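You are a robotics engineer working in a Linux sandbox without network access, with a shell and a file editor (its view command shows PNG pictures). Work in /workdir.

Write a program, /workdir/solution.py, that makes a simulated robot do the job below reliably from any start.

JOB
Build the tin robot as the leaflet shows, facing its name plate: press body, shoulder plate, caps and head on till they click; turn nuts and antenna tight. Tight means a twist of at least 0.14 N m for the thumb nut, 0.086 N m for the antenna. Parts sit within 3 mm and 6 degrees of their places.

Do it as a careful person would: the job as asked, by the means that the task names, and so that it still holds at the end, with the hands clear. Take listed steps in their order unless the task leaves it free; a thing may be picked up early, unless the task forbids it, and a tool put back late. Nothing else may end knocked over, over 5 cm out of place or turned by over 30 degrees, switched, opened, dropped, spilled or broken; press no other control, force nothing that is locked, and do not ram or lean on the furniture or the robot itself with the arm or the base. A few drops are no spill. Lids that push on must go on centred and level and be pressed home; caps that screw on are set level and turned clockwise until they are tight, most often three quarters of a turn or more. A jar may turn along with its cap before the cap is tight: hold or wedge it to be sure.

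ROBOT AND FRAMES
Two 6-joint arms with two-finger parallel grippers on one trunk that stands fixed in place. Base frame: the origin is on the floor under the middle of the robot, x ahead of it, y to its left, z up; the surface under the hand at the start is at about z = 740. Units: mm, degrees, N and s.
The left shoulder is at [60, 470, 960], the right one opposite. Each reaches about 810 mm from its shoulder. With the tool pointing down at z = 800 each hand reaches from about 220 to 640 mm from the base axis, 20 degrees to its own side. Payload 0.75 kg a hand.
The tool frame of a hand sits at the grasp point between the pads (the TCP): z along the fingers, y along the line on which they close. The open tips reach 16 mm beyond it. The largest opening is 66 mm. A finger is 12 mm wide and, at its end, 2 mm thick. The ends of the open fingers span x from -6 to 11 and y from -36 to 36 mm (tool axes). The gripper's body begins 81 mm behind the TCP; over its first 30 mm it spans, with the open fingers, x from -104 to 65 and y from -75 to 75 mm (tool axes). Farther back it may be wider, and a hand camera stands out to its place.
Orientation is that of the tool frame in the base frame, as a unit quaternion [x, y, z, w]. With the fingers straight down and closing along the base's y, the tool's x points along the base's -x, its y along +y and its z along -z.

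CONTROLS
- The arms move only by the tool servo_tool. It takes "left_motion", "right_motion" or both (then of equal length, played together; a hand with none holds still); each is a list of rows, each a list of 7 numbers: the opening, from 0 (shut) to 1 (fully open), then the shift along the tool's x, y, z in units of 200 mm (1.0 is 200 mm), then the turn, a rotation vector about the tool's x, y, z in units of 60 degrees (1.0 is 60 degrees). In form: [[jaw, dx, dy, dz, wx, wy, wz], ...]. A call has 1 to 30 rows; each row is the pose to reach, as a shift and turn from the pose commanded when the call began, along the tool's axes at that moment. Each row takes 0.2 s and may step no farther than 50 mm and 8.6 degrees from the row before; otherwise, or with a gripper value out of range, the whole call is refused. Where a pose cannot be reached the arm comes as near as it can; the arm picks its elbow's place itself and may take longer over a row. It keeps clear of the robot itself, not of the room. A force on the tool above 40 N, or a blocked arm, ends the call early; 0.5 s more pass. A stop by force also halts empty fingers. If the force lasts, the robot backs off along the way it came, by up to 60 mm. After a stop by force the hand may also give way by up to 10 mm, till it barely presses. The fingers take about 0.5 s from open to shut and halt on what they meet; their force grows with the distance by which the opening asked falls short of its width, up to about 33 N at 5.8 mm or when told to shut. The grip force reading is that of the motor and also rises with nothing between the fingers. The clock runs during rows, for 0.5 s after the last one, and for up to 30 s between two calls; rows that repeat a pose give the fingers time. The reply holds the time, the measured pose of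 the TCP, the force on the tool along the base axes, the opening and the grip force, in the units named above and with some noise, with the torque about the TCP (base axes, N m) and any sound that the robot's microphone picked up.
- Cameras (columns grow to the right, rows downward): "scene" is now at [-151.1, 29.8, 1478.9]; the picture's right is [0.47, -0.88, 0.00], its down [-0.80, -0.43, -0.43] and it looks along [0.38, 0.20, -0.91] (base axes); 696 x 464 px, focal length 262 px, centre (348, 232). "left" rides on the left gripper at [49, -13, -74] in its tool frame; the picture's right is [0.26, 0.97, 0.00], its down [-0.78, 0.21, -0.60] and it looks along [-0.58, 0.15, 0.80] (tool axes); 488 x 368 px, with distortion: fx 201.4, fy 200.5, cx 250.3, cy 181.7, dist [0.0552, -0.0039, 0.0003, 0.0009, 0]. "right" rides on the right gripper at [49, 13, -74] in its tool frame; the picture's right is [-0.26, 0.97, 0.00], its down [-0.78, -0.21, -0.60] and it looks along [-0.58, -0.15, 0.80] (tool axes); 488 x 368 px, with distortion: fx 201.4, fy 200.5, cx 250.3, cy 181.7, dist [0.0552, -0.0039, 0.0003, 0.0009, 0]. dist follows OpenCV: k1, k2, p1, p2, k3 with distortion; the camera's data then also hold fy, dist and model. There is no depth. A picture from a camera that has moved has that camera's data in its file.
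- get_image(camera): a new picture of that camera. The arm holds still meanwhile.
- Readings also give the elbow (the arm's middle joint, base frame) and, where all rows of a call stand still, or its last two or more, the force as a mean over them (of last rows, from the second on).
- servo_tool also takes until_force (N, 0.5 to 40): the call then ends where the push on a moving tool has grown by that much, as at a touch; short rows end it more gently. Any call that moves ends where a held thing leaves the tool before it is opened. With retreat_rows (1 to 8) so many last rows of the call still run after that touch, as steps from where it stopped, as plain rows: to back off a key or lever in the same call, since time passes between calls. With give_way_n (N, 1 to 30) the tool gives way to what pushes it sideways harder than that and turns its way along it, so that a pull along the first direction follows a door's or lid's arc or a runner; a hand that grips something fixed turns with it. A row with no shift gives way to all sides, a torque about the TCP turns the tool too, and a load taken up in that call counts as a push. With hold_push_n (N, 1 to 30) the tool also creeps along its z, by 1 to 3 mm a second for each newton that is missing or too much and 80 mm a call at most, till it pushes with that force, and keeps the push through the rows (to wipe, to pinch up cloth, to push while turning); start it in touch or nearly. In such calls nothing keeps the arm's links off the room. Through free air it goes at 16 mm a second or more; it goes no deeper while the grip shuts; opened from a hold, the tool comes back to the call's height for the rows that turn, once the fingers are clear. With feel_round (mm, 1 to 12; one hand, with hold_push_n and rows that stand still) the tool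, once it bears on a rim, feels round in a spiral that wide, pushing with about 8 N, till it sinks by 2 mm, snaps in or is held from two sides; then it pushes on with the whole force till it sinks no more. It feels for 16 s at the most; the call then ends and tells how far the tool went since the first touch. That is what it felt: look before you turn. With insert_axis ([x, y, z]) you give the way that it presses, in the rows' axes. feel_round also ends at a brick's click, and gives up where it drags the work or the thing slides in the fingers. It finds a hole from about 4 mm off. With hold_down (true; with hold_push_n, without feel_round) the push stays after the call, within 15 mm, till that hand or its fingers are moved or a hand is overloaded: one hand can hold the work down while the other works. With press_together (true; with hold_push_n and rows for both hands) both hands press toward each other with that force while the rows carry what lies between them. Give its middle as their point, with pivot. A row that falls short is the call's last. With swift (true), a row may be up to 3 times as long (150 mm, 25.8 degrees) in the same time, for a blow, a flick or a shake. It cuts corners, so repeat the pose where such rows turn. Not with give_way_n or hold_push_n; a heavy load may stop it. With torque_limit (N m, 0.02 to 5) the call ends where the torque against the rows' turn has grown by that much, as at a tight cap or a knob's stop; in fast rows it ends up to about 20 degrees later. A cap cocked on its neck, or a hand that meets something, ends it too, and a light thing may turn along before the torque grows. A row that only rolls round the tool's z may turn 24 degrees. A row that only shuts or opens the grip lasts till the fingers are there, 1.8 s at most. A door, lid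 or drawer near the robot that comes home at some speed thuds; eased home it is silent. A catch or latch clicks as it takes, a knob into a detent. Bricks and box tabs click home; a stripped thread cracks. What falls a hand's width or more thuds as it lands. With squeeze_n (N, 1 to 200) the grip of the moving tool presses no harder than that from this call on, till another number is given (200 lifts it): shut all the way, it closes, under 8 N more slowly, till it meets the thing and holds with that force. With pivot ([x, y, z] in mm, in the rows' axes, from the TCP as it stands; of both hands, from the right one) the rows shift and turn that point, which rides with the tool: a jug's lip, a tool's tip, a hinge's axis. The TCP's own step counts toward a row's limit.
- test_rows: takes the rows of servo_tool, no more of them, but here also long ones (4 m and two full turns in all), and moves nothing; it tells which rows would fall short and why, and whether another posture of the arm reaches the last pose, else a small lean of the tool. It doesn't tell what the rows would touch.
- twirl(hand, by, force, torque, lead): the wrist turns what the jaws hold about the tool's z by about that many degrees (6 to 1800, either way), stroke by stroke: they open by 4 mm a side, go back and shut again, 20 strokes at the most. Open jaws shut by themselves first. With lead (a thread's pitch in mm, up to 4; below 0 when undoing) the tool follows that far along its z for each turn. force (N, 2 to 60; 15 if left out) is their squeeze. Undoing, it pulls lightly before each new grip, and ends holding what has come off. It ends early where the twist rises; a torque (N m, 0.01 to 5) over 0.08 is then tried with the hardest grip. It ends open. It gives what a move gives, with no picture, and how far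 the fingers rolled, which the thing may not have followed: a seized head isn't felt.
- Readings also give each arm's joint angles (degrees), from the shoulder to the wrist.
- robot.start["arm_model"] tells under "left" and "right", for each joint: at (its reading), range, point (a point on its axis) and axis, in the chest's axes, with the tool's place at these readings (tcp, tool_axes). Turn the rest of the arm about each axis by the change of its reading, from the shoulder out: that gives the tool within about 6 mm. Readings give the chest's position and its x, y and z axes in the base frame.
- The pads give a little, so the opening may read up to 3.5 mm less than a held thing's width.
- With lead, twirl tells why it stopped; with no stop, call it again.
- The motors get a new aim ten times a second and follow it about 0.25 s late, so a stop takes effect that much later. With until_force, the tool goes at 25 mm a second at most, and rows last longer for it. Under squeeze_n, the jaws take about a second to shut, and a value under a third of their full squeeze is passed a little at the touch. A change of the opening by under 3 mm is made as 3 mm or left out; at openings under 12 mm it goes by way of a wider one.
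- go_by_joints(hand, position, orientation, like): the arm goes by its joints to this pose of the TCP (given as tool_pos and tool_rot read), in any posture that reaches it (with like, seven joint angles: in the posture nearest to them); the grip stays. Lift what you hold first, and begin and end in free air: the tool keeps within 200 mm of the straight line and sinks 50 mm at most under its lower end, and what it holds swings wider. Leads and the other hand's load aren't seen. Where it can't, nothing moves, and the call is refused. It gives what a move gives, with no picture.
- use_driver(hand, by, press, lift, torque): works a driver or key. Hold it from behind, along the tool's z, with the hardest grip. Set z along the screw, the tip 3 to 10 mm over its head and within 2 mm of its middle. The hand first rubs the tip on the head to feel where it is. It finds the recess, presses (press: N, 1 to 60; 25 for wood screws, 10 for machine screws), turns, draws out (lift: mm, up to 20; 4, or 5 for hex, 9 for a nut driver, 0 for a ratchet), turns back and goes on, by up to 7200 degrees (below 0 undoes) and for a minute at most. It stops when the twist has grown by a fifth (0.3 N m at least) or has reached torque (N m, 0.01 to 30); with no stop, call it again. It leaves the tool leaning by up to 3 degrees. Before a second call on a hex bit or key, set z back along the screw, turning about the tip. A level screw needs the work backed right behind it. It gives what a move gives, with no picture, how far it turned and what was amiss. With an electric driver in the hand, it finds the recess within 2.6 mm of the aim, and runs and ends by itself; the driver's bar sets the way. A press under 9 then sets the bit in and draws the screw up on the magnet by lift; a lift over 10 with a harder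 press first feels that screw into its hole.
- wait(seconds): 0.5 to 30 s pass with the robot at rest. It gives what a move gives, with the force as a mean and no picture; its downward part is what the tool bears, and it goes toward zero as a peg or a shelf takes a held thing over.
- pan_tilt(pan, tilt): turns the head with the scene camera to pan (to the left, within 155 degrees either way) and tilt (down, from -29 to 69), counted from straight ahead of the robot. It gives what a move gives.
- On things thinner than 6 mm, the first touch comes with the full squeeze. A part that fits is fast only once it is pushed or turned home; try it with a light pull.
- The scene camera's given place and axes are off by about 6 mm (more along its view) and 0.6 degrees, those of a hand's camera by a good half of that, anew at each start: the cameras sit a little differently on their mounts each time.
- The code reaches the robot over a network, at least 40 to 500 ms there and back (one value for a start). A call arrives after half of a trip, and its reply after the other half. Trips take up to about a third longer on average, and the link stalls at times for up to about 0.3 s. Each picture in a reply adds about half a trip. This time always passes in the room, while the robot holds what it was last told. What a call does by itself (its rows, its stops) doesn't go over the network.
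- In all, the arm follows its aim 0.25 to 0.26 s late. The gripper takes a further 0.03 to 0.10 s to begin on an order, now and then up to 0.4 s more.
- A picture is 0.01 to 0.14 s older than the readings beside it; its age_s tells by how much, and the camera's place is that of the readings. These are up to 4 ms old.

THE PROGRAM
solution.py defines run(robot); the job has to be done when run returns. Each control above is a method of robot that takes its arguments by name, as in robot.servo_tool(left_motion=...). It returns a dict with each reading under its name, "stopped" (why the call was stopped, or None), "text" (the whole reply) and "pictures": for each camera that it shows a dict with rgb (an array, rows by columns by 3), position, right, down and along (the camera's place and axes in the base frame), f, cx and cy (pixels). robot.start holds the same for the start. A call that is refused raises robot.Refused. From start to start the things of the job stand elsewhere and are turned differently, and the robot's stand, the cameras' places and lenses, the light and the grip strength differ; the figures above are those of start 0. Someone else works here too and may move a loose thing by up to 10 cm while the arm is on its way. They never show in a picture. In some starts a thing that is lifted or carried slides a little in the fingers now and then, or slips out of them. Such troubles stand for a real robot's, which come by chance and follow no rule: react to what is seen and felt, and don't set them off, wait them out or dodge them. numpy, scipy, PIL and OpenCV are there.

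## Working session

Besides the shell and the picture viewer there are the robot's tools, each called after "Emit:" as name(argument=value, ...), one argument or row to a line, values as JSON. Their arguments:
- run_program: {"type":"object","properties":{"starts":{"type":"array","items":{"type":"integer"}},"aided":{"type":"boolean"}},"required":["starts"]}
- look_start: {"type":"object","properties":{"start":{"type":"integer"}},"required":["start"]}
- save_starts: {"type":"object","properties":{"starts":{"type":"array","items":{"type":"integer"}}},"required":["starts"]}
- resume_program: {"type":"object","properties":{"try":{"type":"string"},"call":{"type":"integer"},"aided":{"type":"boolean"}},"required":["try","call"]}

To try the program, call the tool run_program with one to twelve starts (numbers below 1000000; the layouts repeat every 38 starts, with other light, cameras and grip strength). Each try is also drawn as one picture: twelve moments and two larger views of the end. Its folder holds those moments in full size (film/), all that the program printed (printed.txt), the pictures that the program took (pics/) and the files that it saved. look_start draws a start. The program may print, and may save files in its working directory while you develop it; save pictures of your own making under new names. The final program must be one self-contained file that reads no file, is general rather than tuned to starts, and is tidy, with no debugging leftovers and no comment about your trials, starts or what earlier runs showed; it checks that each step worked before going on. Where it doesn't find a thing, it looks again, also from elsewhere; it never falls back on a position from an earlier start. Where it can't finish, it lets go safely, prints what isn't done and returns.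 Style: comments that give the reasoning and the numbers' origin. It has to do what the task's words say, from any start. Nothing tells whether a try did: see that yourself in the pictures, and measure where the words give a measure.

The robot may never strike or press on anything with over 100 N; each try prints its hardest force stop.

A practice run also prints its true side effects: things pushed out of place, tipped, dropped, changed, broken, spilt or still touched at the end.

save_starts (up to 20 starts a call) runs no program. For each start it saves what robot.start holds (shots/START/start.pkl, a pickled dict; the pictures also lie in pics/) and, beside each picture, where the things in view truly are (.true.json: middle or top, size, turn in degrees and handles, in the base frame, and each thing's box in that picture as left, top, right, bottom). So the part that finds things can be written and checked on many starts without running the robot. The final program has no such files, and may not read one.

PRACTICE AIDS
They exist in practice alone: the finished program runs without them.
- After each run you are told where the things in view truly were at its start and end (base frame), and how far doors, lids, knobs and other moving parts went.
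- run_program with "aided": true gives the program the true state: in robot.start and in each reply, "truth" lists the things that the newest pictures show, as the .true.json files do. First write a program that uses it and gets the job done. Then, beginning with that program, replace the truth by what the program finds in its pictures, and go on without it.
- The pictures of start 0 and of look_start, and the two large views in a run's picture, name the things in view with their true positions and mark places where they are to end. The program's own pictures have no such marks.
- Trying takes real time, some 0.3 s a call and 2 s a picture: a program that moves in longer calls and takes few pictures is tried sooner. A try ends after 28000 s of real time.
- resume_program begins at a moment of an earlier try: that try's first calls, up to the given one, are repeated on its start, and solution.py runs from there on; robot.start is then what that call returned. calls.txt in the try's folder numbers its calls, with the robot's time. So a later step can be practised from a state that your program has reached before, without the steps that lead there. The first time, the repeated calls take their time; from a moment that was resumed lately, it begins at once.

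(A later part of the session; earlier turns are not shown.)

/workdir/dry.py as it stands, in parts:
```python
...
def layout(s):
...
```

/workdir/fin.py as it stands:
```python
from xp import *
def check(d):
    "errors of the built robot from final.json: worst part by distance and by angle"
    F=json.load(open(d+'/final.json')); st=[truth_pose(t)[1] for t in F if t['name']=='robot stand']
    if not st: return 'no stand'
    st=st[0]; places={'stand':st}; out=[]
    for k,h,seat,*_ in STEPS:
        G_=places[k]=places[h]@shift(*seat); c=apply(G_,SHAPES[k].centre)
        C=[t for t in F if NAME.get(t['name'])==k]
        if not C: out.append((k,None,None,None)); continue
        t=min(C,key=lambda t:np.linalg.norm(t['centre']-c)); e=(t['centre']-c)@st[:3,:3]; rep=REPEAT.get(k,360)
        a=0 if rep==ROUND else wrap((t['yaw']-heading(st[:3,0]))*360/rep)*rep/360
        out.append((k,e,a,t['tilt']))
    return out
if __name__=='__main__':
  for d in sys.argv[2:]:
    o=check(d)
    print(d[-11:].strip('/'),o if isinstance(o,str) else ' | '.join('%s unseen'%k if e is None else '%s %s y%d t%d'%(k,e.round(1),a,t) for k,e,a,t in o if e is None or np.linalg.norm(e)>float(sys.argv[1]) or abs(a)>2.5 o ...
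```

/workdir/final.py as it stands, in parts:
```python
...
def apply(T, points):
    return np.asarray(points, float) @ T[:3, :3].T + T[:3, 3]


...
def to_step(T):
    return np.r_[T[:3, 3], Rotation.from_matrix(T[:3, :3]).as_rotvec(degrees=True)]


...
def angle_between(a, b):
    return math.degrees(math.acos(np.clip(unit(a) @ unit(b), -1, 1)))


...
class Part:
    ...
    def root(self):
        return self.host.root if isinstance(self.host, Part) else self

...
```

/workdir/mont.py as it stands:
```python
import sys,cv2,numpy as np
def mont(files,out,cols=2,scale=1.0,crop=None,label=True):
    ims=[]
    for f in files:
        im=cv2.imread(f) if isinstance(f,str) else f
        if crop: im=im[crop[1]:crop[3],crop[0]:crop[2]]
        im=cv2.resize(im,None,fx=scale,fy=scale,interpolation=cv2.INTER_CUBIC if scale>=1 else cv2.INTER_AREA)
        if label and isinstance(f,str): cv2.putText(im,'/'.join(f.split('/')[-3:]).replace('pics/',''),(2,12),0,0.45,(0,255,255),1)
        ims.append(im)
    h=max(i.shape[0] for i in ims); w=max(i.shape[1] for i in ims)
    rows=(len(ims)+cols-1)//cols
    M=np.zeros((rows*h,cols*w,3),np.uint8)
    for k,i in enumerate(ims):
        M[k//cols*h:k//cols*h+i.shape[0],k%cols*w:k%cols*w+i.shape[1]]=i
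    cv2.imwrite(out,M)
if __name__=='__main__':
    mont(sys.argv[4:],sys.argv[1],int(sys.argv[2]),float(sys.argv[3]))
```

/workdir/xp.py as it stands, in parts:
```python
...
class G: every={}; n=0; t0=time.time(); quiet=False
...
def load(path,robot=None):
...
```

```bash
cd /workdir && cat src/d_kin.py src/e_arm.py; cat dry.py
```

```text
# ---------------------------------------------------------------------------
# The arm's geometry, and how its true pose differs from its readings.
# ---------------------------------------------------------------------------

class Linkage:
    """Forward and inverse kinematics of one arm, with the lengths taken from robot.start['arm_model']."""

    def __init__(self, start, side):
        model = start['arm_model'][side]
        joints = [0, 1, 3, 4, 5, 6]     # The third entry is a joint that this arm doesn't have.
        points, at = np.array(model['point'])[joints], np.array(model['at'])[joints]
        self.limits = np.array(model['range'], float)[joints]
        self.sign = np.sign(model['axis'][0][2])
        self.shoulder = points[1] + [0, 0, round(start['chest position'][2], -1)]
        self.upper, self.fore, self.hand = np.linalg.norm(
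            [points[2] - points[1], points[4] - points[2], model['tcp'] - points[4]], axis=1)
        upper = points[2] - points[1]
        self.kink = math.degrees(math.atan2(upper[:2] @ turn(Z, self.sign * at[0])[:2, 0], upper[2])) - at[1]

    def frames(self, q):
        """The tool's pose, and the axes of the six joints with a point on each."""
        waist = turn(Z, self.sign * q[0])
        elbow = self.shoulder + (waist @ turn(Y, q[1] + self.kink))[:3, 2] * self.upper
        forearm = waist @ turn(Y, q[1] + q[2] - 90) @ turn(X, self.sign * q[3])
        wrist = elbow + forearm[:3, 0] * self.fore
        axes = forearm @ turn(Y, q[4] + 90) @ turn(Z, self.sign * q[5])
        return (pose(wrist + axes[:3, 2] * self.hand, axes),
                np.array([self.sign * Z, waist[:3, 1], waist[:3, 1], self.sign * forearm[:3, 0], forearm[:3, 1],
                          self.sign * axes[:3, 2]]),
                np.array([self.shoulder, self.shoulder, elbow, wrist, wrist, wrist]))

    def tool(self, q):
        return self.frames(q)[0]

    def slopes(self, q):
        """The tool's pose, and its step along its own axes for one degree of each joint."""
        T, axes, points = self.frames(q)
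        R = T[:3, :3]
        return T, np.r_[R.T @ np.cross(axes, T[:3, 3] - points).T * RAD, R.T @ axes.T]

    def sag_and_drag(self, q):
        """How far each joint settles from its command under the arm's weight, and how far friction makes it trail.

        Both are in degrees, and grow with the levers of the elbow, the wrist and the tool about the joint."""
        T, axes, points = self.frames(q)
        masses = np.array([points[2], points[3], T[:3, 3]])
        levers = np.cross(masses[None] - points[:, None], axes[:, None])[..., 2] / 300
        load, elbow_load = levers[1] @ [0.3, 0.5, 0.5], levers[2] @ [0, 0.5, 0.5]
        return (np.array([0, 0.69 * load + 0.05, 0.5 * elbow_load + 0.1, 1.1 * levers[3, 2], 0.5 * levers[4, 2] + 0.08, 0]),
                np.array([0.34, 0.3 + 0.33 * abs(load), 0.5, 0.17, 0.1, 0.26]))

    def solve(self, T):
        """The joint angles that reach the pose with the elbow up: one set for each way that the wrist can bend."""
        wrist = T[:3, 3] - T[:3, 2] * self.hand - self.shoulder
        span = np.linalg.norm(wrist)
        if not 60 < span < self.upper + self.fore - 1:
            return []
        lift = math.acos((self.upper ** 2 + span ** 2 - self.fore ** 2) / (2 * self.upper * span)) / RAD
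        bend = math.acos((self.upper ** 2 + self.fore ** 2 - span ** 2) / (2 * self.upper * self.fore)) / RAD
        waist = heading(wrist)
        shoulder, elbow = angle_between(wrist, Z) - lift - self.kink, 180 - bend + self.kink
        M = (turn(Z, waist) @ turn(Y, shoulder + elbow - 90))[:3, :3].T @ T[:3, :3]
        pitch = angle_between(M[:, 2], X)
        first, last = heading([-M[2, 2], M[1, 2]]), heading([M[0, 0] * -1, M[0, 1]])
        found = []
        for flip in (0, 180):
            found.append(wrap(np.array([self.sign * waist, shoulder, elbow, self.sign * (first + flip),
                                        -pitch if flip else pitch, self.sign * (last + flip)])))
        return sorted(found, key=lambda q: abs(q[3]))


class TrueTool:
    """The true pose of a tool, as a guess of 24 numbers: what the six joints' readings lack, how the arm's
    foot and the hand are off, and a small rest that holds only near the present posture."""

    SPREAD = [1, 1, 1, 3, 3, 3] + [8, 8, 8, 0.5, 0.5, 0.5] + [1, 1, 1, 0.4, 0.4, 0.4] + [0.6, 0.6, 0.6, 0.2, 0.2, 0.2]

    def __init__(self, linkage):
        self.linkage = linkage
        self.value = np.zeros(24)
        self.q = self.known = None

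    def move(self, step):
        self.value = self.value + step

    def away_from(self, value):
        return self.value - value

    def at(self, q):
        """The true pose of the tool at these readings, and how it steps with the 24 numbers."""
        T, by_joint = self.linkage.slopes(q + self.value[:6])
        foot = shift(*self.linkage.shoulder)
        T = foot @ from_step(self.value[6:12]) @ inv(foot) @ T @ from_step(self.value[12:18] + self.value[18:])
        return T, np.c_[by_joint, adjoint(inv(T) @ foot), np.eye(6), np.eye(6)]

    def link(self):
        if self.known is None or self.known[0] is not self.value or self.known[1] is not self.q:
            self.known = self.value, self.q, self.at(self.q)
        return self.known[2]

    def readings(self, T, margin=0.0):
        """The joint readings at which the true tool has this pose."""
        foot = shift(*self.linkage.shoulder)
        T = foot @ inv(from_step(self.value[6:12])) @ inv(foot) @ T @ inv(from_step(self.value[12:18] + self.value[18:]))
        found = [q - self.value[:6] for q in self.linkage.solve(T)]
        # The shoulder's limit is what ends the reach on the table, so less is kept in hand there.
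        margin = margin * np.array([1, 0.25, 1, 1, 1, 1])
        low, high = self.linkage.limits.T
        return [q for q in found if (q > low + margin).all() and (q < high - margin).all()]


# ---------------------------------------------------------------------------
# Moving an arm. Targets are true poses of the tool; the commands lead them by
# the joints' sag and friction.
# ---------------------------------------------------------------------------

class Trouble(Exception):
    """A step did not go as meant; the message says what was seen or felt."""


def floats(values):
    return np.asarray(values, float).tolist()


def finger_balls():
    """Balls (x, y, z, radius) that fill the finger on the tool's +y side, with its pad at y = 0."""
    balls = []
    for z in (15.2, 12, 8, 3, -4, -13, -24, -37, -52, -70):
        t = min((16.2 - z) / 71.2, 1)
        inner, outer = 6.8 * t, 1.8 + 29.2 * t
        r = (outer - inner) / 2
        balls += [(x, inner + r, z, r) for x in np.linspace(-1.3 - 24.7 * t + r, 8.6 + 16 * t - r, 3)]
    return np.array(balls)


FINGER_BALLS = finger_balls()
# The rail, the large camera, the small camera and the motors, each about 5 mm over size.
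PALM_BALLS = np.array([(x, y, -99, 24) for x in (-16, 16) for y in (-55, -28, 0, 28, 55)]
                      + [(-80, 0, -112, 36), (-48, 0, -128, 30), (52, -11, -84, 20), (52, 11, -84, 20),
                         (0, 0, -138, 42), (0, 0, -178, 42)], float)


def moved(T, balls):
    return np.c_[apply(T, balls[:, :3]), balls[:, 3]]


class Arm:
    ROW_SHIFT, ROW_TURN = 48.0, 8.2     # Just under what servo_tool allows a row.
    FULL, GIRTH = 66.0, 45.0            # The largest opening, and the radius of the arm's links.
    # Degrees that each joint gives for 1 N m, from the torque that is read against the joints' lag.
    GIVE = np.array([0.17, 0.135, 0.14, 0.7, 0.7, 4.0])

    def __init__(self, robot, side, belief):
        self.robot, self.side, self.belief = robot, side, belief
        self.linkage = Linkage(robot.start, side)
        self.tool = belief.add(TrueTool(self.linkage), TrueTool.SPREAD)
        self.take(robot.start)
        self.picture = Picture(robot.start['pictures'][side])
        self.told_mount = inv(self.linkage.tool(self.q)) @ self.picture.read
        self.mount = belief.add(Guess(self.told_mount), [2.5, 2.5, 3.5, 0.3, 0.3, 0.3])
        self.jaw, self.held, self.other = self.FULL, None, None
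        self.bias, self.clicked, self.calls = np.zeros(6), False, 0
        self.lose_aim()

    @property
    def q(self):
        return self.tool.q

    @property
    def T(self):
        return self.tool.link()[0]

    def refine(self, q, read):
        """The joints are read to 0.1 degree, nearly 1 mm at the hand; the tool's pose tells them ten times finer."""
        T, slopes = self.linkage.slopes(q)
        q = q + np.linalg.solve(slopes.T @ slopes + 0.1 * np.eye(6), slopes.T @ to_step(inv(T) @ read))
        if self.q is not None:
            keep = np.r_[np.ones(18), np.full(6, math.exp(-np.abs(q - self.q).sum() / 150 - 0.002))]
            self.tool.value = self.tool.value * keep
            self.belief.loosen(self.tool, TrueTool.SPREAD * np.sqrt(1 - keep ** 2), keep)
        self.tool.q = q

    def take(self, reply):
        """Takes over the readings of a reply."""
        own = {key[len(self.side) + 1:]: value for key, value in reply.items() if key.startswith(self.side + '_')}
        self.refine(np.delete(own['joint angles'], 2), pose(own['tool_pos'], Rotation.from_quat(own['tool_rot']).as_matrix()))
        self.opening, self.grip_force = own['opening'], own['gripper_force']
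        self.force = np.array(own.get('mean force', own['contact_force']), float)
        self.twist = -self.T[:3, 2] @ own['ft_torque']      # Positive where something resists a clockwise roll.

    def call(self, control, **arguments):
        try:
            reply = getattr(self.robot, control)(**arguments)
        except self.robot.Refused as refusal:
            raise Trouble('%s was refused: %s' % (control, refusal))
        self.take(reply)
        self.other.take(reply)
        self.listen(reply)
        self.stopped = reply['stopped'] or next((key for key in reply if 'out of reach' in key), None)

    def listen(self, reply):
        sounds = reply['text'].partition('heard')[2]
        if 'snap' in sounds or 'click' in sounds:
            self.clicked = self.other.clicked = True

    def shoot(self):
        reply = self.robot.get_image(camera=self.side)
        self.listen(reply)
        self.picture = Picture(reply['pictures'][self.side], self.picture.table_tint)
        self.refine(self.q, self.picture.read @ inv(self.told_mount))
        return self.picture

    def balls(self, q=None, opening=None):
        """Balls that fill the arm; those of the fingers come first."""
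        q = self.q if q is None else q
        T, _, points = self.linkage.frames(q + self.tool.value[:6])
        finger = FINGER_BALLS + [0, (self.opening if opening is None else opening) / 2, 0, 0]
        links = np.r_[np.linspace(points[3], points[2], 7), np.linspace(points[2], points[1], 5)[1:3]]
        return np.r_[moved(self.tool.at(q)[0], np.r_[finger, finger * [1, -1, 1, 1], PALM_BALLS]),
                     np.c_[links, np.full(len(links), self.GIRTH)]]

    def posture(self, T, near=None, spare=4.0):
        """The readings for a true pose, or None. The wrist stays bent one way, clear of its dead point,
        and the elbow keeps 16 degrees of bend; `spare` degrees are left to the joints' limits."""
        found = [q for q in self.tool.readings(T, spare) if q[4] > 4 + 2 * spare and abs(q[3]) < 110
                 and q[2] - self.linkage.kink > 8 + 2 * spare]
        return found[0] if found and (near is None or np.abs(found[0] - near).max() < 60) else None

    def line(self, poses, step, near):
        """Readings along straight lines through true poses, `step` mm apart."""
        path = [near]
        for A, B in zip([poses[0]] + poses, poses):
            span = to_step(inv(A) @ B)
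            n = math.ceil(max(np.linalg.norm(span[:3]) / step, np.linalg.norm(span[3:]) / min(6, 1 + step / 3), 1))
            for k in range(1, n + 1):
                path.append(self.posture(blend(A, B, k / n), path[-1], 0.5))
                if path[-1] is None:
                    raise Trouble('a straight move is out of reach of the %s arm' % self.side)
        return path[1:]

    def command(self, q, lean):
        """The command that brings the joints to rest at q, when they come from the sides that `lean` tells."""
        sag, drag = self.linkage.sag_and_drag(q)
        return q - sag + lean * drag - self.bias

    def lose_aim(self):
        """After a call that set its own course, the command is taken to be where the arm would rest."""
        self.lean, self.sure = np.zeros(6), False
        self.aim = self.command(self.q, self.lean)

    def regain_aim(self):
        """Rows count from the last command, which a move by the joints makes known again. In free air only."""
        T = self.linkage.tool(self.aim)
        self.call('go_by_joints', hand=self.side, position=floats(T[:3, 3]), like=floats(np.insert(self.aim, 2, 0)),
                  orientation=floats(Rotation.from_matrix(T[:3, :3]).as_quat()))
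        self.sure, self.calls = not self.stopped, 0

    def split(self, aims):
        """Puts in as many commands as it takes to keep each step within the limits of a row."""
        out, last = [], self.aim
        for aim in aims:
            n = 1
            while True:
                between = np.linspace(last, aim, n + 1)
                poses = [self.linkage.tool(q) for q in between]
                steps = np.array([to_step(inv(A) @ B) for A, B in zip(poses, poses[1:])])
                excess = max(np.linalg.norm(steps[:, :3], axis=1).max() / self.ROW_SHIFT,
                             np.linalg.norm(steps[:, 3:], axis=1).max() / self.ROW_TURN)
                if excess <= 1:
                    break
                n = max(n + 1, int(n * excess))
            out += list(between[1:])
            last = aim
        return out

    def play(self, aims, jaw=None, **options):
        """Sends rows through these commands, with the opening in mm. Any early end is a Trouble."""
        self.jaw = self.jaw if jaw is None else min(jaw, self.FULL)
        aims = self.split(aims)
        while aims:
            start = inv(self.linkage.tool(self.aim))
            steps = np.array([to_step(start @ self.linkage.tool(aim)) for aim in aims[:30]])
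            # A rotation vector wraps round at 180 degrees, so a call ends before that.
            steps = steps[np.logical_and.accumulate(np.linalg.norm(steps[:, 3:], axis=1) < 170)]
            rows = np.c_[np.full(len(steps), self.jaw / self.FULL), steps / np.repeat([200, 60], 3)]
            self.call('servo_tool', **{self.side + '_motion': floats(rows)}, **options)
            self.aim, aims, self.calls = aims[len(rows) - 1], aims[len(rows):], self.calls + 1
            if self.stopped:
                self.lose_aim()
                raise Trouble('the %s arm was stopped: %s' % (self.side, self.stopped))

    def lead(self, path, last):
        """The commands that draw the joints along a path of readings; a joint that hardly moves keeps its lean."""
        aims = []
        for q in path:
            moving = np.abs(q - last) > 0.15
            self.lean, last = np.where(moving, np.sign(q - last), self.lean), np.where(moving, q, last)
            aims.append(self.command(q, self.lean))
        return aims

    def glide(self, *poses, step=20.0, jaw=None):
        """Moves along straight lines."""
        self.play(self.lead(self.line([self.T, *poses], step, self.q)[1:], self.q), jaw)

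    def land(self, start, end, step, jaw=None, free=True):
        """Moves from `start` to `end` so that it arrives within a millimetre.

        A joint stops anywhere within its band of friction, unless it is drawn there from a known side.
        So every joint is first wound back beyond that band. A landing in free air also teaches the bias."""
        path = self.line([start, end], step, self.q)
        travel = path[-1] - path[0]
        self.lean = np.where(np.abs(travel) > [0.5, 0.1, 0.1, 0.5, 0.5, 0.5], np.sign(travel), [1, 1, 1, 1, 0, 1])
        back = self.command(path[0], -self.lean) - self.lean * np.maximum(0.3 - 0.3 * np.abs(travel), 0)
        self.play([back, back] + [self.command(q, self.lean) for q in path[1:]], jaw)
        if free and self.sure:
            self.bias += 0.3 * np.clip(self.q - path[-1], -0.4, 0.4)

    def bend(self, force):
        """What to add to the command for the tool to push with this force (N, base axes) and in no other way."""
        T, axes, points = self.linkage.frames(self.q)
        return self.GIVE * (np.cross(axes, T[:3, 3] - points) @ force) / 1000

    def grip(self, jaw, **options):
        self.play([self.aim], jaw, **options)

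    def roll(self, by, rate, **options):
        """Turns the wrist alone, clockwise by so many degrees, `rate` to a row. Returns whether it was stopped."""
        count = max(math.ceil(abs(by) / rate), 1)
        rows = [[self.jaw / self.FULL, 0, 0, 0, 0, 0, float(by * k / count / 60)] for k in range(1, count + 1)]
        self.call('servo_tool', **{self.side + '_motion': rows}, **options)
        self.aim = self.aim + [0, 0, 0, 0, 0, by * self.linkage.sign]
        if self.stopped:
            self.lose_aim()
        return bool(self.stopped)
from xp import *
G.quiet=True
class Stub:
    class Refused(Exception): pass
    def __init__(s,start): s.start=start
def layout(s):
    things=[]
    for c in ('scene','left','right'): things+=json.load(open('/workdir/shots/%d/pics/000_%s.true.json'%(s,c)))['things']
    if os.path.exists('/workdir/lay/%d.json'%s): things+=json.load(open('/workdir/lay/%d.json'%s))
    out=[]
    for t in things:
        if t['name'] in NAME:
            n,T=truth_pose(t)
            if not any(n==m and np.linalg.norm(T[:3,3]-U[:3,3])<8 for m,U in out): out.append((n,T))
    return out
def world(s):
    sc=Job(Stub(pickle.load(open('/workdir/shots/%d/start.pkl'%s,'rb'))))
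    L=layout(s); d=dict(L)
    if 'key' in d and 'panel' in d:
        v=d['key'][:3,3]-d['panel'][:3,3]; R=shift(*d['panel'][:2,3],740)@turn(Z,heading(v))@shift(39.5); L.append(('rack',R))
    for n,T in L:
        if n not in RACKED:
            sc.lay(next(p for p in sc.kit if p.kind==n and not p.guess),T)
    p=Picture(sc.robot.start['pictures']['scene']); v=View(p,p.read)
    try: sc.map_table(v)
    except Exception as e: print('map',e)
    front=-sc.table[np.argmin(sc.table[:,0]),2]/sc.table[:,0].min()
    sc.table=hull([(front,-620),(front,790),(front+700,790),(front+700,-620)])
    return sc
def build_to(sc,k):
    st=sc.built('stand'); site=sc.choose_site()[0]
    if np.linalg.norm(site-st.T[:2,3])>=25: sc.lay(st,shift(*(site-st.T[:2,3]))@st.T)
    for step in sc.steps[:k]:
        step.part=next(p for p in sc.kit if p.kind==step.kind and not p.built); sc.seat(step,[.1]*6); step.done=True
if __name__=='__main__':
  for s in map(int,sys.argv[1:]):
    sc=world(s); o=[]
    if not sc.first('rack').guess or not sc.first('stand').guess: print(s,'no rack/stand'); continue
    build_to(sc,9)
    for k in (9,10):
        step=sc.steps[k]; p=step.part=sc.first(step.kind); f=sc.final_grasps(step)
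        H=list(sc.holds(sc.left,p,p.T,sc.obstacles([p,p.host]),f)); A=list(sc.holds(sc.left,p,p.T,sc.obstacles([p,p.host]),grasps(p.kind)))
        d=p.centre-sc.left.linkage.shoulder
        o.append('%s r%d a%d fin%d hold%d %s all%d'%(p.kind,np.hypot(*d[:2]),wrap(heading(p.T[:3,0])-heading(d)),len(f),len(H),sorted({(g.tilt*(1 if g.spin==0 else -1),g.skew) for c,g in H},key=lambda t:abs(t[0])+abs(t[1]))[:2],len(A)))
        sc.seat(step,[.1]*6)
    print(s,'st',int(heading(sc.built('stand').T[:3,0])),' | '.join(o),flush=True)
```

```bash
cd /workdir && cat dev.py | head -80; ls lay; cat sm.sh o.sh; python - <<'E'
import json
for t in json.load(open('/workdir/lay/14.json'))[:6]: print(t)
E
```

```text
import glob as _g, pickle, sys, os, time, json
for _f in sorted(_g.glob('/workdir/src/*.py')): exec(compile(open(_f).read(),_f,'exec'))
from mont import mont
np.set_printoptions(linewidth=200,suppress=True,precision=2)
def overlay(sightings,scale=3,crop=True,pad=12,size=None,flip=True):
    pic=sightings[0].picture
    im=cv2.resize(np.clip(pic.rgb[:,:,::-1],0,255).astype(np.uint8),None,fx=scale,fy=scale,interpolation=cv2.INTER_CUBIC)
    act=lay_out(sightings,2.0); pts=[]
    for s in act:
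        s.find_edges(3); s.pull(.9)
        for uv,sh in zip(s.uv,s.shares):
            p=(uv+.5)*scale-.5; pts.append(p)
            cv2.circle(im,(int(p[0]*16),int(p[1]*16)),12,(0,255,0) if sh>.4 else (255,0,255),-1,cv2.LINE_AA,4)
    if crop and pts:
        pts=np.array(pts); lo=pts.min(0); hi=pts.max(0); c=(lo+hi)/2; h=int(max(hi-lo)/2+pad*scale)
        im=cv2.getRectSubPix(im,(2*h,2*h),(round(c[0])-.5,round(c[1])-.5))
    if size: im=cv2.resize(im,(size,int(size*im.shape[0]/im.shape[1])),interpolation=cv2.INTER_AREA if im.shape[1]>size else cv2.INTER_CUBIC)
    return cv2.rotate(im,cv2.ROTATE_180) if flip else im
NAME={'robot stand':'stand','robot foot':'foot','robot leg':'leg','hip plate':'hip','spring motor':'motor','chest panel':'panel','winding key':'key','robot arm':'arm','neck ring':'ring','crown disc':'crown','thumb nut':'nut','robot body':'body','shoulder plate':'shoulder','robot head':'head','shoulder cap':'cap','antenna':'antenna'}
def truth_pose(t):
    n=NAME[t['name']]; T=shift(*t['centre'])@turn(Z,t['yaw'])@turn(X,t['tilt'])@shift(*-SHAPES[n].centre)
    if n not in('panel','key') and t['foot_top_z'][0]<742:
        T[2,3]+=740-(apply(T,SHAPES[n].vertices)[:,2].min() if t['tilt']>45 else T[2,3])
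    return n,T
1.json
10.json
10.pkl
11.json
11.pkl
12.json
12.pkl
13.json
14.json
14.pkl
15.json
16.json
16.pkl
17.json
17.pkl
18.json
18.pkl
19.json
19.pkl
2.json
20.json
20.pkl
21.json
22.json
22.pkl
23.json
23.pkl
24.json
24.pkl
25.json
25.pkl
26.json
26.pkl
27.json
27.pkl
28.json
28.pkl
29.json
29.pkl
3.json
30.json
30.pkl
31.json
31.pkl
32.json
32.pkl
33.json
33.pkl
34.json
35.json
35.pkl
36.json
36.pkl
37.json
37.pkl
5.json
6.json
6.pkl
7.json
7.pkl
8.json
8.pkl
9.json
9.pkl
#!/bin/bash
# summary of a batch
for d in /workdir/runs/$1_start*; do echo "== $(basename $d) $(grep -c 'CHECKPOINT done' $d/out.txt) steps; scrubs $(grep -c ' scrub 0.50' $d/out.txt) moves $(grep -c ' move ' $d/out.txt) real $(grep 'CHECKPOINT end' $d/out.txt | awk '{print $NF}')"
grep -h "TROUBLE\|EXCEPTION\| gone \|too wide\|nudged\|hunch\|shadowed\|REFUSED\|thud\|crack" $d/out.txt | sed 's/  */ /g; s/ real [0-9]*//; s/CHECKPOINT //' | cut -c1-130 | head -${2:-12}; grep -h "could not\|not clearly\|Giving" $d/printed.txt | cut -c1-100; [ -f $d/final.json ] && python /workdir/fin.py 2.3 $d | cut -c1-300; done
#!/bin/bash
# print the log of the last (or given) run, compactly
d=${1:-$(ls -d /workdir/runs/*/ | tail -1)}
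sed 's/ [a-z]* 0.00\/0//g; s/  */ /g' $d/out.txt | awk '{k=$1" "$2; if ($2=="fit" && k==p) {n++} else {if(n) print "   (+" n " fits)"; n=0; print}; p=k}' | cut -c1-${2:-170}
{'name': 'robot stand', 'centre': [557.0, -43.0, 790.0], 'size': [130.0, 100.0, 100.0], 'yaw': 90.0, 'tilt': 0, 'foot_top_z': [740.0, 840.0]}
{'name': 'robot foot', 'centre': [361.0, 42.0, 748.0], 'size': [32.0, 57.0, 16.0], 'yaw': -75.0, 'tilt': 0, 'foot_top_z': [740.0, 756.0]}
{'name': 'robot leg', 'centre': [413.0, -169.0, 763.0], 'size': [24.0, 24.0, 46.0], 'yaw': 115.0, 'tilt': 0, 'foot_top_z': [740.0, 786.0]}
{'name': 'robot foot', 'centre': [628.0, 134.0, 748.0], 'size': [32.0, 57.0, 16.0], 'yaw': -147.0, 'tilt': 0, 'foot_top_z': [740.0, 756.0]}
{'name': 'robot leg', 'centre': [305.0, 186.0, 763.0], 'size': [24.0, 24.0, 46.0], 'yaw': -43.0, 'tilt': 0, 'foot_top_z': [740.0, 786.0]}
{'name': 'hip plate', 'centre': [362.0, 451.0, 745.0], 'size': [80.0, 56.0, 11.0], 'yaw': -50.0, 'tilt': 0, 'foot_top_z': [740.0, 751.0]}
```

```bash
cd /workdir && cat > ev.py <<'E'
from dry import *
import glob
for f in sorted(glob.glob('lay/*.pkl'),key=lambda f:int(f[4:-4])):
    s=int(f[4:-4]); sc=load('../'+f); L=layout(s); o=[]; worst=0
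    for p in sc.kit:
        if p.kind=='rack': continue
        if not p.root.guess: o.append('MISSING '+p.kind); continue
        c=[T for n,T in L if n==p.kind]
        if not c: o.append('notruth '+p.kind); continue
        T=min(c,key=lambda T:np.linalg.norm(apply(T,p.shape.centre)-p.centre))
        d=np.linalg.norm(apply(T,p.shape.centre)-p.centre); worst=max(worst,d)
        up=angle_between(T[2,:3],p.T[2,:3])
        if REPEAT.get(p.kind)==ROUND: a=angle_between(T[:3,2],p.T[:3,2])
        else:
            a=np.linalg.norm(to_step(inv(T)@p.T)[3:])
            if REPEAT.get(p.kind)==180: a=min(a,180-a)
        if d>9 or a>10: o.append('%s d%.0f a%.0f'%(p.kind,d,a))
    print(s,'calls',G.n,'worst %.0f'%worst,o)
E
python ev.py
```

```text
6 calls 70 worst 85 ['key d64 a180', 'panel d85 a180', 'notruth shoulder', 'notruth cap', 'notruth cap', 'notruth head', 'notruth antenna']
7 calls 49 worst 6 ['notruth shoulder', 'notruth cap', 'notruth cap', 'notruth head', 'notruth antenna']
8 calls 60 worst 15 ['stand d15 a0', 'foot d15 a0', 'foot d15 a1', 'leg d14 a0', 'leg d14 a0', 'hip d15 a0', 'nut d15 a0', 'nut d14 a0', 'body d14 a1', 'motor d15 a0', 'key d13 a1', 'panel d14 a1', 'notruth shoulder', 'arm d13 a0', 'arm d14 a0', 'notruth cap', 'notruth cap', 'ring d15 a0', 'notruth head', 'crown d15 a0', 'notruth antenna']
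9 calls 62 worst 7 ['notruth shoulder', 'notruth cap', 'notruth cap', 'notruth head', 'notruth antenna']
10 calls 65 worst 10 ['notruth shoulder', 'arm d10 a0', 'notruth cap', 'notruth cap', 'notruth head', 'notruth antenna']
11 calls 32 worst 106 ['key d67 a180', 'panel d80 a179', 'cap d106 a0', 'notruth head', 'notruth antenna']
12 calls 43 worst 14 ['stand d10 a1', 'foot d12 a0', 'foot d11 a0', 'leg d10 a0', 'leg d10 a0', 'hip d10 a0', 'nut d10 a0', 'nut d11 a0', 'body d12 a0', 'motor d12 a0', 'key d14 a1', 'panel d14 a1', 'notruth shoulder', 'arm d10 a0', 'arm d11 a1', 'notruth cap', 'notruth cap', 'ring d11 a0', 'notruth head', 'crown d11 a0', 'notruth antenna']
14 calls 71 worst 12 ['stand d10 a0', 'foot d10 a1', 'foot d9 a1', 'leg d10 a0', 'nut d9 a0', 'nut d9 a0', 'motor d9 a0', 'key d10 a1', 'notruth shoulder', 'arm d12 a0', 'arm d12 a0', 'notruth cap', 'notruth cap', 'ring d11 a0', 'notruth head', 'crown d10 a0', 'notruth antenna']
16 calls 37 worst 75 ['key d73 a180', 'panel d75 a179', 'notruth shoulder', 'notruth cap', 'notruth cap', 'notruth head', 'notruth antenna']
17 calls 126 worst 7 ['notruth shoulder', 'notruth cap', 'notruth cap', 'notruth head', 'notruth antenna']
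18 calls 29 worst 10 ['notruth shoulder', 'notruth cap', 'notruth cap', 'notruth head', 'crown d10 a0', 'notruth antenna']
19 calls 40 worst 13 ['stand d12 a1', 'foot d10 a1', 'foot d9 a1', 'leg d9 a0', 'nut d11 a0', 'nut d11 a0', 'motor d12 a1', 'key d13 a1', 'panel d12 a1', 'notruth shoulder', 'notruth cap', 'notruth cap', 'notruth head', 'notruth antenna']
20 calls 71 worst 16 ['stand d16 a179', 'notruth shoulder', 'notruth cap', 'notruth cap', 'notruth head', 'notruth antenna']
22 calls 63 worst 16 ['stand d13 a1', 'foot d12 a1', 'foot d11 a1', 'leg d14 a0', 'leg d15 a0', 'hip d12 a1', 'nut d12 a0', 'nut d13 a0', 'body d16 a1', 'motor d13 a1', 'key d14 a2', 'panel d14 a2', 'notruth shoulder', 'arm d15 a1', 'arm d12 a1', 'notruth cap', 'notruth cap', 'ring d15 a0', 'notruth head', 'crown d10 a0', 'notruth antenna']
23 calls 35 worst 5 ['notruth shoulder', 'notruth cap', 'notruth cap', 'notruth head', 'notruth antenna']
24 calls 94 worst 81 ['key d66 a180', 'panel d81 a180', 'notruth cap', 'notruth cap', 'notruth head', 'notruth antenna']
25 calls 26 worst 80 ['key d68 a180', 'panel d80 a180', 'notruth shoulder', 'notruth cap', 'notruth cap', 'notruth head', 'notruth antenna']
26 calls 82 worst 16 ['stand d10 a1', 'nut d10 a0', 'arm d10 a1', 'arm d16 a1', 'notruth cap', 'notruth cap', 'ring d10 a0', 'notruth head', 'crown d14 a0', 'notruth antenna']
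27 calls 42 worst 6 ['notruth shoulder', 'notruth cap', 'notruth cap', 'notruth head', 'notruth antenna']
28 calls 52 worst 12 ['stand d10 a0', 'leg d11 a0', 'leg d10 a0', 'hip d9 a0', 'nut d12 a0', 'nut d11 a0', 'body d9 a0', 'key d10 a1', 'panel d10 a0', 'notruth shoulder', 'notruth cap', 'notruth cap', 'notruth head', 'crown d9 a0', 'notruth antenna']
29 calls 38 worst 4 ['notruth shoulder', 'notruth cap', 'notruth cap', 'notruth head', 'notruth antenna']
30 calls 99 worst 107 ['stand d96 a176', 'foot d93 a4', 'leg d64 a0', 'leg d81 a0', 'hip d61 a4', 'nut d79 a0', 'body d72 a5', 'motor d68 a4', 'key d86 a4', 'panel d79 a4', 'notruth shoulder', 'notruth cap', 'notruth cap', 'ring d106 a0', 'notruth head', 'crown d107 a0', 'notruth antenna']
31 calls 36 worst 3 ['notruth shoulder', 'notruth cap', 'notruth cap', 'notruth head', 'notruth antenna']
32 calls 53 worst 3 ['notruth shoulder', 'notruth cap', 'notruth cap', 'notruth head', 'notruth antenna']
33 calls 36 worst 15 ['key d14 a1', 'panel d15 a2', 'notruth shoulder', 'notruth cap', 'notruth cap', 'notruth head', 'notruth antenna']
35 calls 38 worst 142 ['stand d9 a1', 'leg d142 a0', 'nut d12 a0', 'nut d10 a0', 'body d10 a1', 'motor d10 a2', 'notruth shoulder', 'notruth cap', 'notruth cap', 'ring d10 a0', 'notruth head', 'crown d12 a0', 'notruth antenna']
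36 calls 46 worst 8 ['stand d6 a179', 'notruth shoulder', 'notruth cap', 'notruth cap', 'notruth head', 'notruth antenna']
37 calls 70 worst 17 ['stand d14 a1', 'foot d11 a0', 'foot d16 a1', 'leg d14 a0', 'leg d12 a0', 'hip d13 a1', 'nut d13 a0', 'nut d13 a0', 'body d17 a1', 'motor d13 a1', 'key d15 a2', 'panel d15 a2', 'notruth shoulder', 'arm d13 a1', 'arm d14 a1', 'notruth cap', 'notruth cap', 'ring d11 a0', 'notruth head', 'crown d15 a0', 'notruth antenna']
```

```bash
cd /workdir && ls runs | grep -E '^06[123]' | tr '\n' ' '; for s in 6 11 16 24 25 20 36; do for n in 4180 4218; do d=$(ls -d runs/06[123]_start$((4180+s)) 2>/dev/null); done; echo "== $s $d"; grep -v ' fit ' $d/out.txt | grep -i 'rack\|stand' | grep -v ' lead' | cut -c1-230; done; python - <<'E'
import json
for s in (6,11,25,7):
  for t in json.load(open('/workdir/lay/%d.json'%s)):
    if t['name'] in('slotted parts holder','winding key','chest panel'): print(s,t)
E
```

```text
061_start4186 061_start4187 061_start4188 061_start4189 061_start4190 061_start4191 061_start4192 061_start4196 061_start4198 061_start4199 061_start4200 061_start4202 062_start4203 062_start4204 062_start4205 062_start4206 062_start4207 062_start4208 062_start4209 062_start4210 062_start4211 062_start4212 062_start4213 062_start4215 063_start4194 063_start4197 063_start4216 063_start4217 == 6 runs/061_start4186
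8     blob 2714 [486. 296.] rack z+ -86 g3018 q0.75 l187 | rack z+ 93 g2805 q0.70 l-187
10     blob 4986 [423. 271.] rack z+ -85 g3316 q0.33 l361 | rack z+ 94 g2881 q0.29 l-361
14     blob 2804 [495. 277.] rack z+ -87 g2834 q0.78 l191 | rack z+ 92 g2649 q0.73 l-191
14   found rack [510.01 280.17 753.29] [0. 0. 1.] -86.45
22     blob 3707 [520. 244.] rack z+ 89 g3458 q0.57 l413 | rack z+ -90 g3203 q0.53 l-413 | hip z+ 89 g1857 q0.40 l-2806
22   found rack [509.16 276.92 753.3 ] [0. 0. 1.] 89.23
24     blob 12347 [483.  53.] stand z+ -13 g15207 q0.91 l352 | stand z+ 166 g14972 q0.90 l-352
24   found stand [500.96  43.99 791.25] [ 0. -0.  1.] -13.65
26     blob 4503 [548.  28.] stand z+ -13 g5697 q0.90 l341 | stand z+ 166 g5474 q0.87 l-341
26   found stand [501.1   44.16 791.25] [ 0. -0.  1.] -13.58
32     blob 2504 [515.  -0.] rack z+ -15 g2291 q0.41 l722 | rack z+ 164 g1458 q0.26 l-722 | hip z+ 165 g1449 q0.36 l-2758
46     blob 4712 [ 214. -146.] rack z+ -90 g2675 q0.38 l109 | rack z+ 89 g2829 q0.40 l-109
57     blob 5064 [215. -84.] rack z+ -90 g3520 q0.46 l484 | rack z+ 89 g3652 q0.48 l-484
== 11 runs/061_start4191
12     blob 11876 [506. 204.] stand z+ -89 g12583 q0.80 l302 | stand z+ 90 g12399 q0.79 l-302
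12   found stand [512.99 197.91 791.25] [-0.  0.  1.] -89.66
12     blob 4075 [604. 393.] rack z+ 105 g4523 q0.83 l166 | rack z+ -74 g4179 q0.79 l-166 | rack z+ 84 g2834 q0.61 l-1668
12   found rack [599.56 419.59 753.29] [-0. -0.  1.] 105.44
== 16 runs/061_start4196
8     blob 1933 [490. 247.] rack z+ -91 g2825 q0.62 l811 | rack z+ 88 g2484 q0.55 l-811 | rack z+ 66 g2103 q0.42 l-1979
10     blob 4238 [490. 230.] rack z+ -91 g4724 q0.87 l464 | rack z+ 88 g4336 q0.80 l-464
10   found rack [493.29 226.73 753.3 ] [ 0. -0.  1.] -90.76
14     blob 2787 [488. 177.] rack z+ 88 g3159 q0.86 l382 | rack z+ -91 g2722 q0.74 l-382
14   found rack [493.38 226.22 753.3 ] [ 0. -0.  1.] 89.28
20     blob 13061 [500.  20.] stand z+ 5 g13697 q0.78 l349 | stand z+ -174 g13591 q0.76 l-349
20   found stand [517.26  14.65 791.31] [-0. -0.  1.] 5.45
23     blob 2878 [529. -23.] rack z+ 4 g2248 q0.47 l639 | rack z+ -175 g1574 q0.33 l-639 | hip z+ 94 g1049 q0.47 l-2016
== 24 runs/062_start4204
14     blob 2440 [459. 253.] rack z+ -73 g3325 q0.75 l687 | rack z+ 106 g2915 q0.66 l-687
16     blob 4124 [471. 196.] rack z+ 105 g4584 q0.70 l110 | rack z+ -74 g4720 q0.73 l-110
16   found rack [467.76 222.27 753.31] [-0.  0.  1.] 106.27
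26     blob 13898 [431. -28.] stand z+ -84 g16429 q0.88 l476 | stand z+ 95 g16189 q0.87 l-476
26   found stand [439.75 -41.53 791.28] [-0.  0.  1.] -84.61
== 25 runs/062_start4205
10     blob 953 [504. 177.] rack z+ 13 g738 q0.27 l369 | rack z+ -166 g643 q0.24 l-369 | hip z+ 105 g661 q0.34 l-911
12     blob 4261 [419. -43.] stand z+ -88 g4186 q0.69 l223 | stand z+ 91 g4082 q0.68 l-223
12   found stand [421.75 -49.28 791.26] [0. 0. 1.] -89.42
12     blob 4061 [499. 197.] rack z+ 97 g4388 q0.78 l92 | rack z+ -82 g4149 q0.79 l-92
12   found rack [499.94 223.42 753.3 ] [-0. -0.  1.] 96.13
== 20 runs/061_start4200
14     blob 1408 [549. 317.] rack z+ 91 g2082 q0.52 l643 | rack z+ -88 g1983 q0.49 l-643
16     blob 1367 [549. 313.] rack z+ 90 g2110 q0.48 l769 | rack z+ -89 g1940 q0.44 l-769
18     blob 4069 [506. 115.] stand z+ -172 g4429 q0.75 l203 | stand z+ 7 g4323 q0.74 l-203
18   found stand [517.04 110.68 791.25] [-0. -0.  1.] -172.20
22     blob 6950 [548. 351.] rack z+ -88 g7932 q0.89 l549 | rack z+ 91 g7480 q0.84 l-549 | rack z+ -67 g4781 q0.54 l-3027
22   found rack [551.85 355.52 753.3 ] [0. 0. 1.] -89.21
33     blob 7933 [498. 101.] stand z+ 5 g8215 q0.81 l50 | stand z+ -174 g8289 q0.82 l-50
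33   found stand [517.12 119.63 791.26] [ 0. -0.  1.] 7.02
51     blob 5255 [508.  79.] stand z+ 6 g7709 q0.86 l27 | stand z+ -173 g7703 q0.86 l-27
== 36 runs/063_start4216
10     blob 6701 [321. 177.] hip z+ 5 g6024 q0.73 l-208 | motor z+ 5 g2845 q0.91 l-292 | rack z+ 5 g3557 q0.28 l-1627
10     blob 3922 [475. 238.] stand z+ -117 g6752 q0.75 l88 | stand z+ 62 g6675 q0.74 l-88
10     blob 4484 [330. 181.] hip z+ 5 g6031 q0.73 l741 | rack z+ 6 g5076 q0.44 l-741 | rack z+ -173 g2303 q0.18 l-2460
14     blob 9161 [206. 306.] rack z+ -90 g5005 q0.41 l461 | rack z+ 89 g4560 q0.37 l-461
29     blob 12001 [459. 216.] stand z+ -118 g12990 q0.81 l59 | stand z+ 61 g12849 q0.81 l-59
29   found stand [468.12 214.04 791.24] [0. 0. 1.] -118.48
29     blob 2149 [579. 342.] rack z+ -81 g3662 q0.63 l889 | rack z+ 98 g3247 q0.56 l-889 | rack z+ -13 g1973 q0.43 l-1569
31     blob 5967 [508. 222.] stand z+ -117 g1441 q0.13 l0 | stand z+ 62 g1349 q0.12 l0
31     blob 5171 [584. 310.] rack z+ -81 g7266 q0.91 l705 | rack z+ 98 g6716 q0.84 l-705
31   found rack [591.57 296.68 753.31] [-0. -0.  1.] -81.84
6 {'name': 'chest panel', 'centre': [506.0, 322.0, 761.0], 'size': [56.0, 4.0, 35.0], 'yaw': -91.0, 'tilt': 0, 'foot_top_z': [744.0, 779.0]}
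6 {'name': 'winding key', 'centre': [505.0, 248.0, 763.0], 'size': [68.0, 4.0, 38.0], 'yaw': -91.0, 'tilt': 0, 'foot_top_z': [744.0, 782.0]}
11 {'name': 'chest panel', 'centre': [591.0, 460.0, 761.0], 'size': [56.0, 4.0, 35.0], 'yaw': -75.0, 'tilt': 0, 'foot_top_z': [744.0, 779.0]}
11 {'name': 'winding key', 'centre': [610.0, 389.0, 763.0], 'size': [68.0, 4.0, 38.0], 'yaw': -75.0, 'tilt': 0, 'foot_top_z': [744.0, 782.0]}
25 {'name': 'chest panel', 'centre': [491.0, 260.0, 761.0], 'size': [56.0, 4.0, 35.0], 'yaw': -85.0, 'tilt': 0, 'foot_top_z': [744.0, 779.0]}
25 {'name': 'winding key', 'centre': [498.0, 186.0, 763.0], 'size': [68.0, 4.0, 38.0], 'yaw': -85.0, 'tilt': 0, 'foot_top_z': [744.0, 782.0]}
7 {'name': 'chest panel', 'centre': [646.0, 368.0, 761.0], 'size': [56.0, 4.0, 35.0], 'yaw': -97.0, 'tilt': 0, 'foot_top_z': [744.0, 779.0]}
7 {'name': 'winding key', 'centre': [638.0, 295.0, 763.0], 'size': [68.0, 4.0, 38.0], 'yaw': -97.0, 'tilt': 0, 'foot_top_z': [744.0, 782.0]}
```

```bash
cd /workdir && cat mont.py; ls runs/061_start4186 | head -30; ls runs/061_start4186/pics | head; cat t4.py | head -40
```

```text
import sys,cv2,numpy as np
def mont(files,out,cols=2,scale=1.0,crop=None,label=True):
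    ims=[]
    for f in files:
        im=cv2.imread(f) if isinstance(f,str) else f
        if crop: im=im[crop[1]:crop[3],crop[0]:crop[2]]
        im=cv2.resize(im,None,fx=scale,fy=scale,interpolation=cv2.INTER_CUBIC if scale>=1 else cv2.INTER_AREA)
        if label and isinstance(f,str): cv2.putText(im,'/'.join(f.split('/')[-3:]).replace('pics/',''),(2,12),0,0.45,(0,255,255),1)
        ims.append(im)
    h=max(i.shape[0] for i in ims); w=max(i.shape[1] for i in ims)
    rows=(len(ims)+cols-1)//cols
    M=np.zeros((rows*h,cols*w,3),np.uint8)
    for k,i in enumerate(ims):
        M[k//cols*h:k//cols*h+i.shape[0],k%cols*w:k%cols*w+i.shape[1]]=i
    cv2.imwrite(out,M)
if __name__=='__main__':
    mont(sys.argv[4:],sys.argv[1],int(sys.argv[2]),float(sys.argv[3]))
calls.txt
film
film.png
log.txt
out.txt
ov_0008l.jpg
ov_0010l.jpg
ov_0012l.jpg
ov_0014l.jpg
ov_0016l.jpg
ov_0018l.jpg
ov_0020l.jpg
ov_0022l.jpg
ov_0024l.jpg
ov_0026l.jpg
ov_0030r.jpg
ov_0032r.jpg
ov_0034r.jpg
ov_0036r.jpg
ov_0038r.jpg
ov_0040r.jpg
ov_0042r.jpg
ov_0044r.jpg
ov_0046r.jpg
ov_0048r.jpg
ov_0051r.jpg
ov_0053r.jpg
ov_0055r.jpg
ov_0057r.jpg
ov_0059r.jpg
000_left.json
000_left.png
000_right.json
000_right.png
000_scene.json
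000_scene.png
007_scene.json
007_scene.png
009_left.json
009_left.png
import pickle,numpy as np
res=[r for s in '02' for r in pickle.load(open('res_%s.pkl'%s,'rb'))]
np.set_printoptions(precision=2,suppress=True,linewidth=200)
for k in sorted({r[0] for r in res}):
    g=np.array([r[5:] for r in res if r[0]==k and r[4]=='ok']); b=[r for r in res if r[0]==k and r[4]!='ok']
    print(k,len(g),*([] if not len(g) else ['q',np.percentile(g[:,0],[0,20,50]),'lead',np.percentile(g[:,1],[0,20,50]).round(),'fit',np.percentile(g[:,2],[0,20,50]),'t %.1f'%g[:,4].mean()]))
    if b: print('     BAD',' | '.join('%d/%d n%d %s q%.2f l%d f%.2f'%r[1:8] if r[4]!='none' else '%d/%d n%d none'%r[1:4] for r in b[:14]))
```

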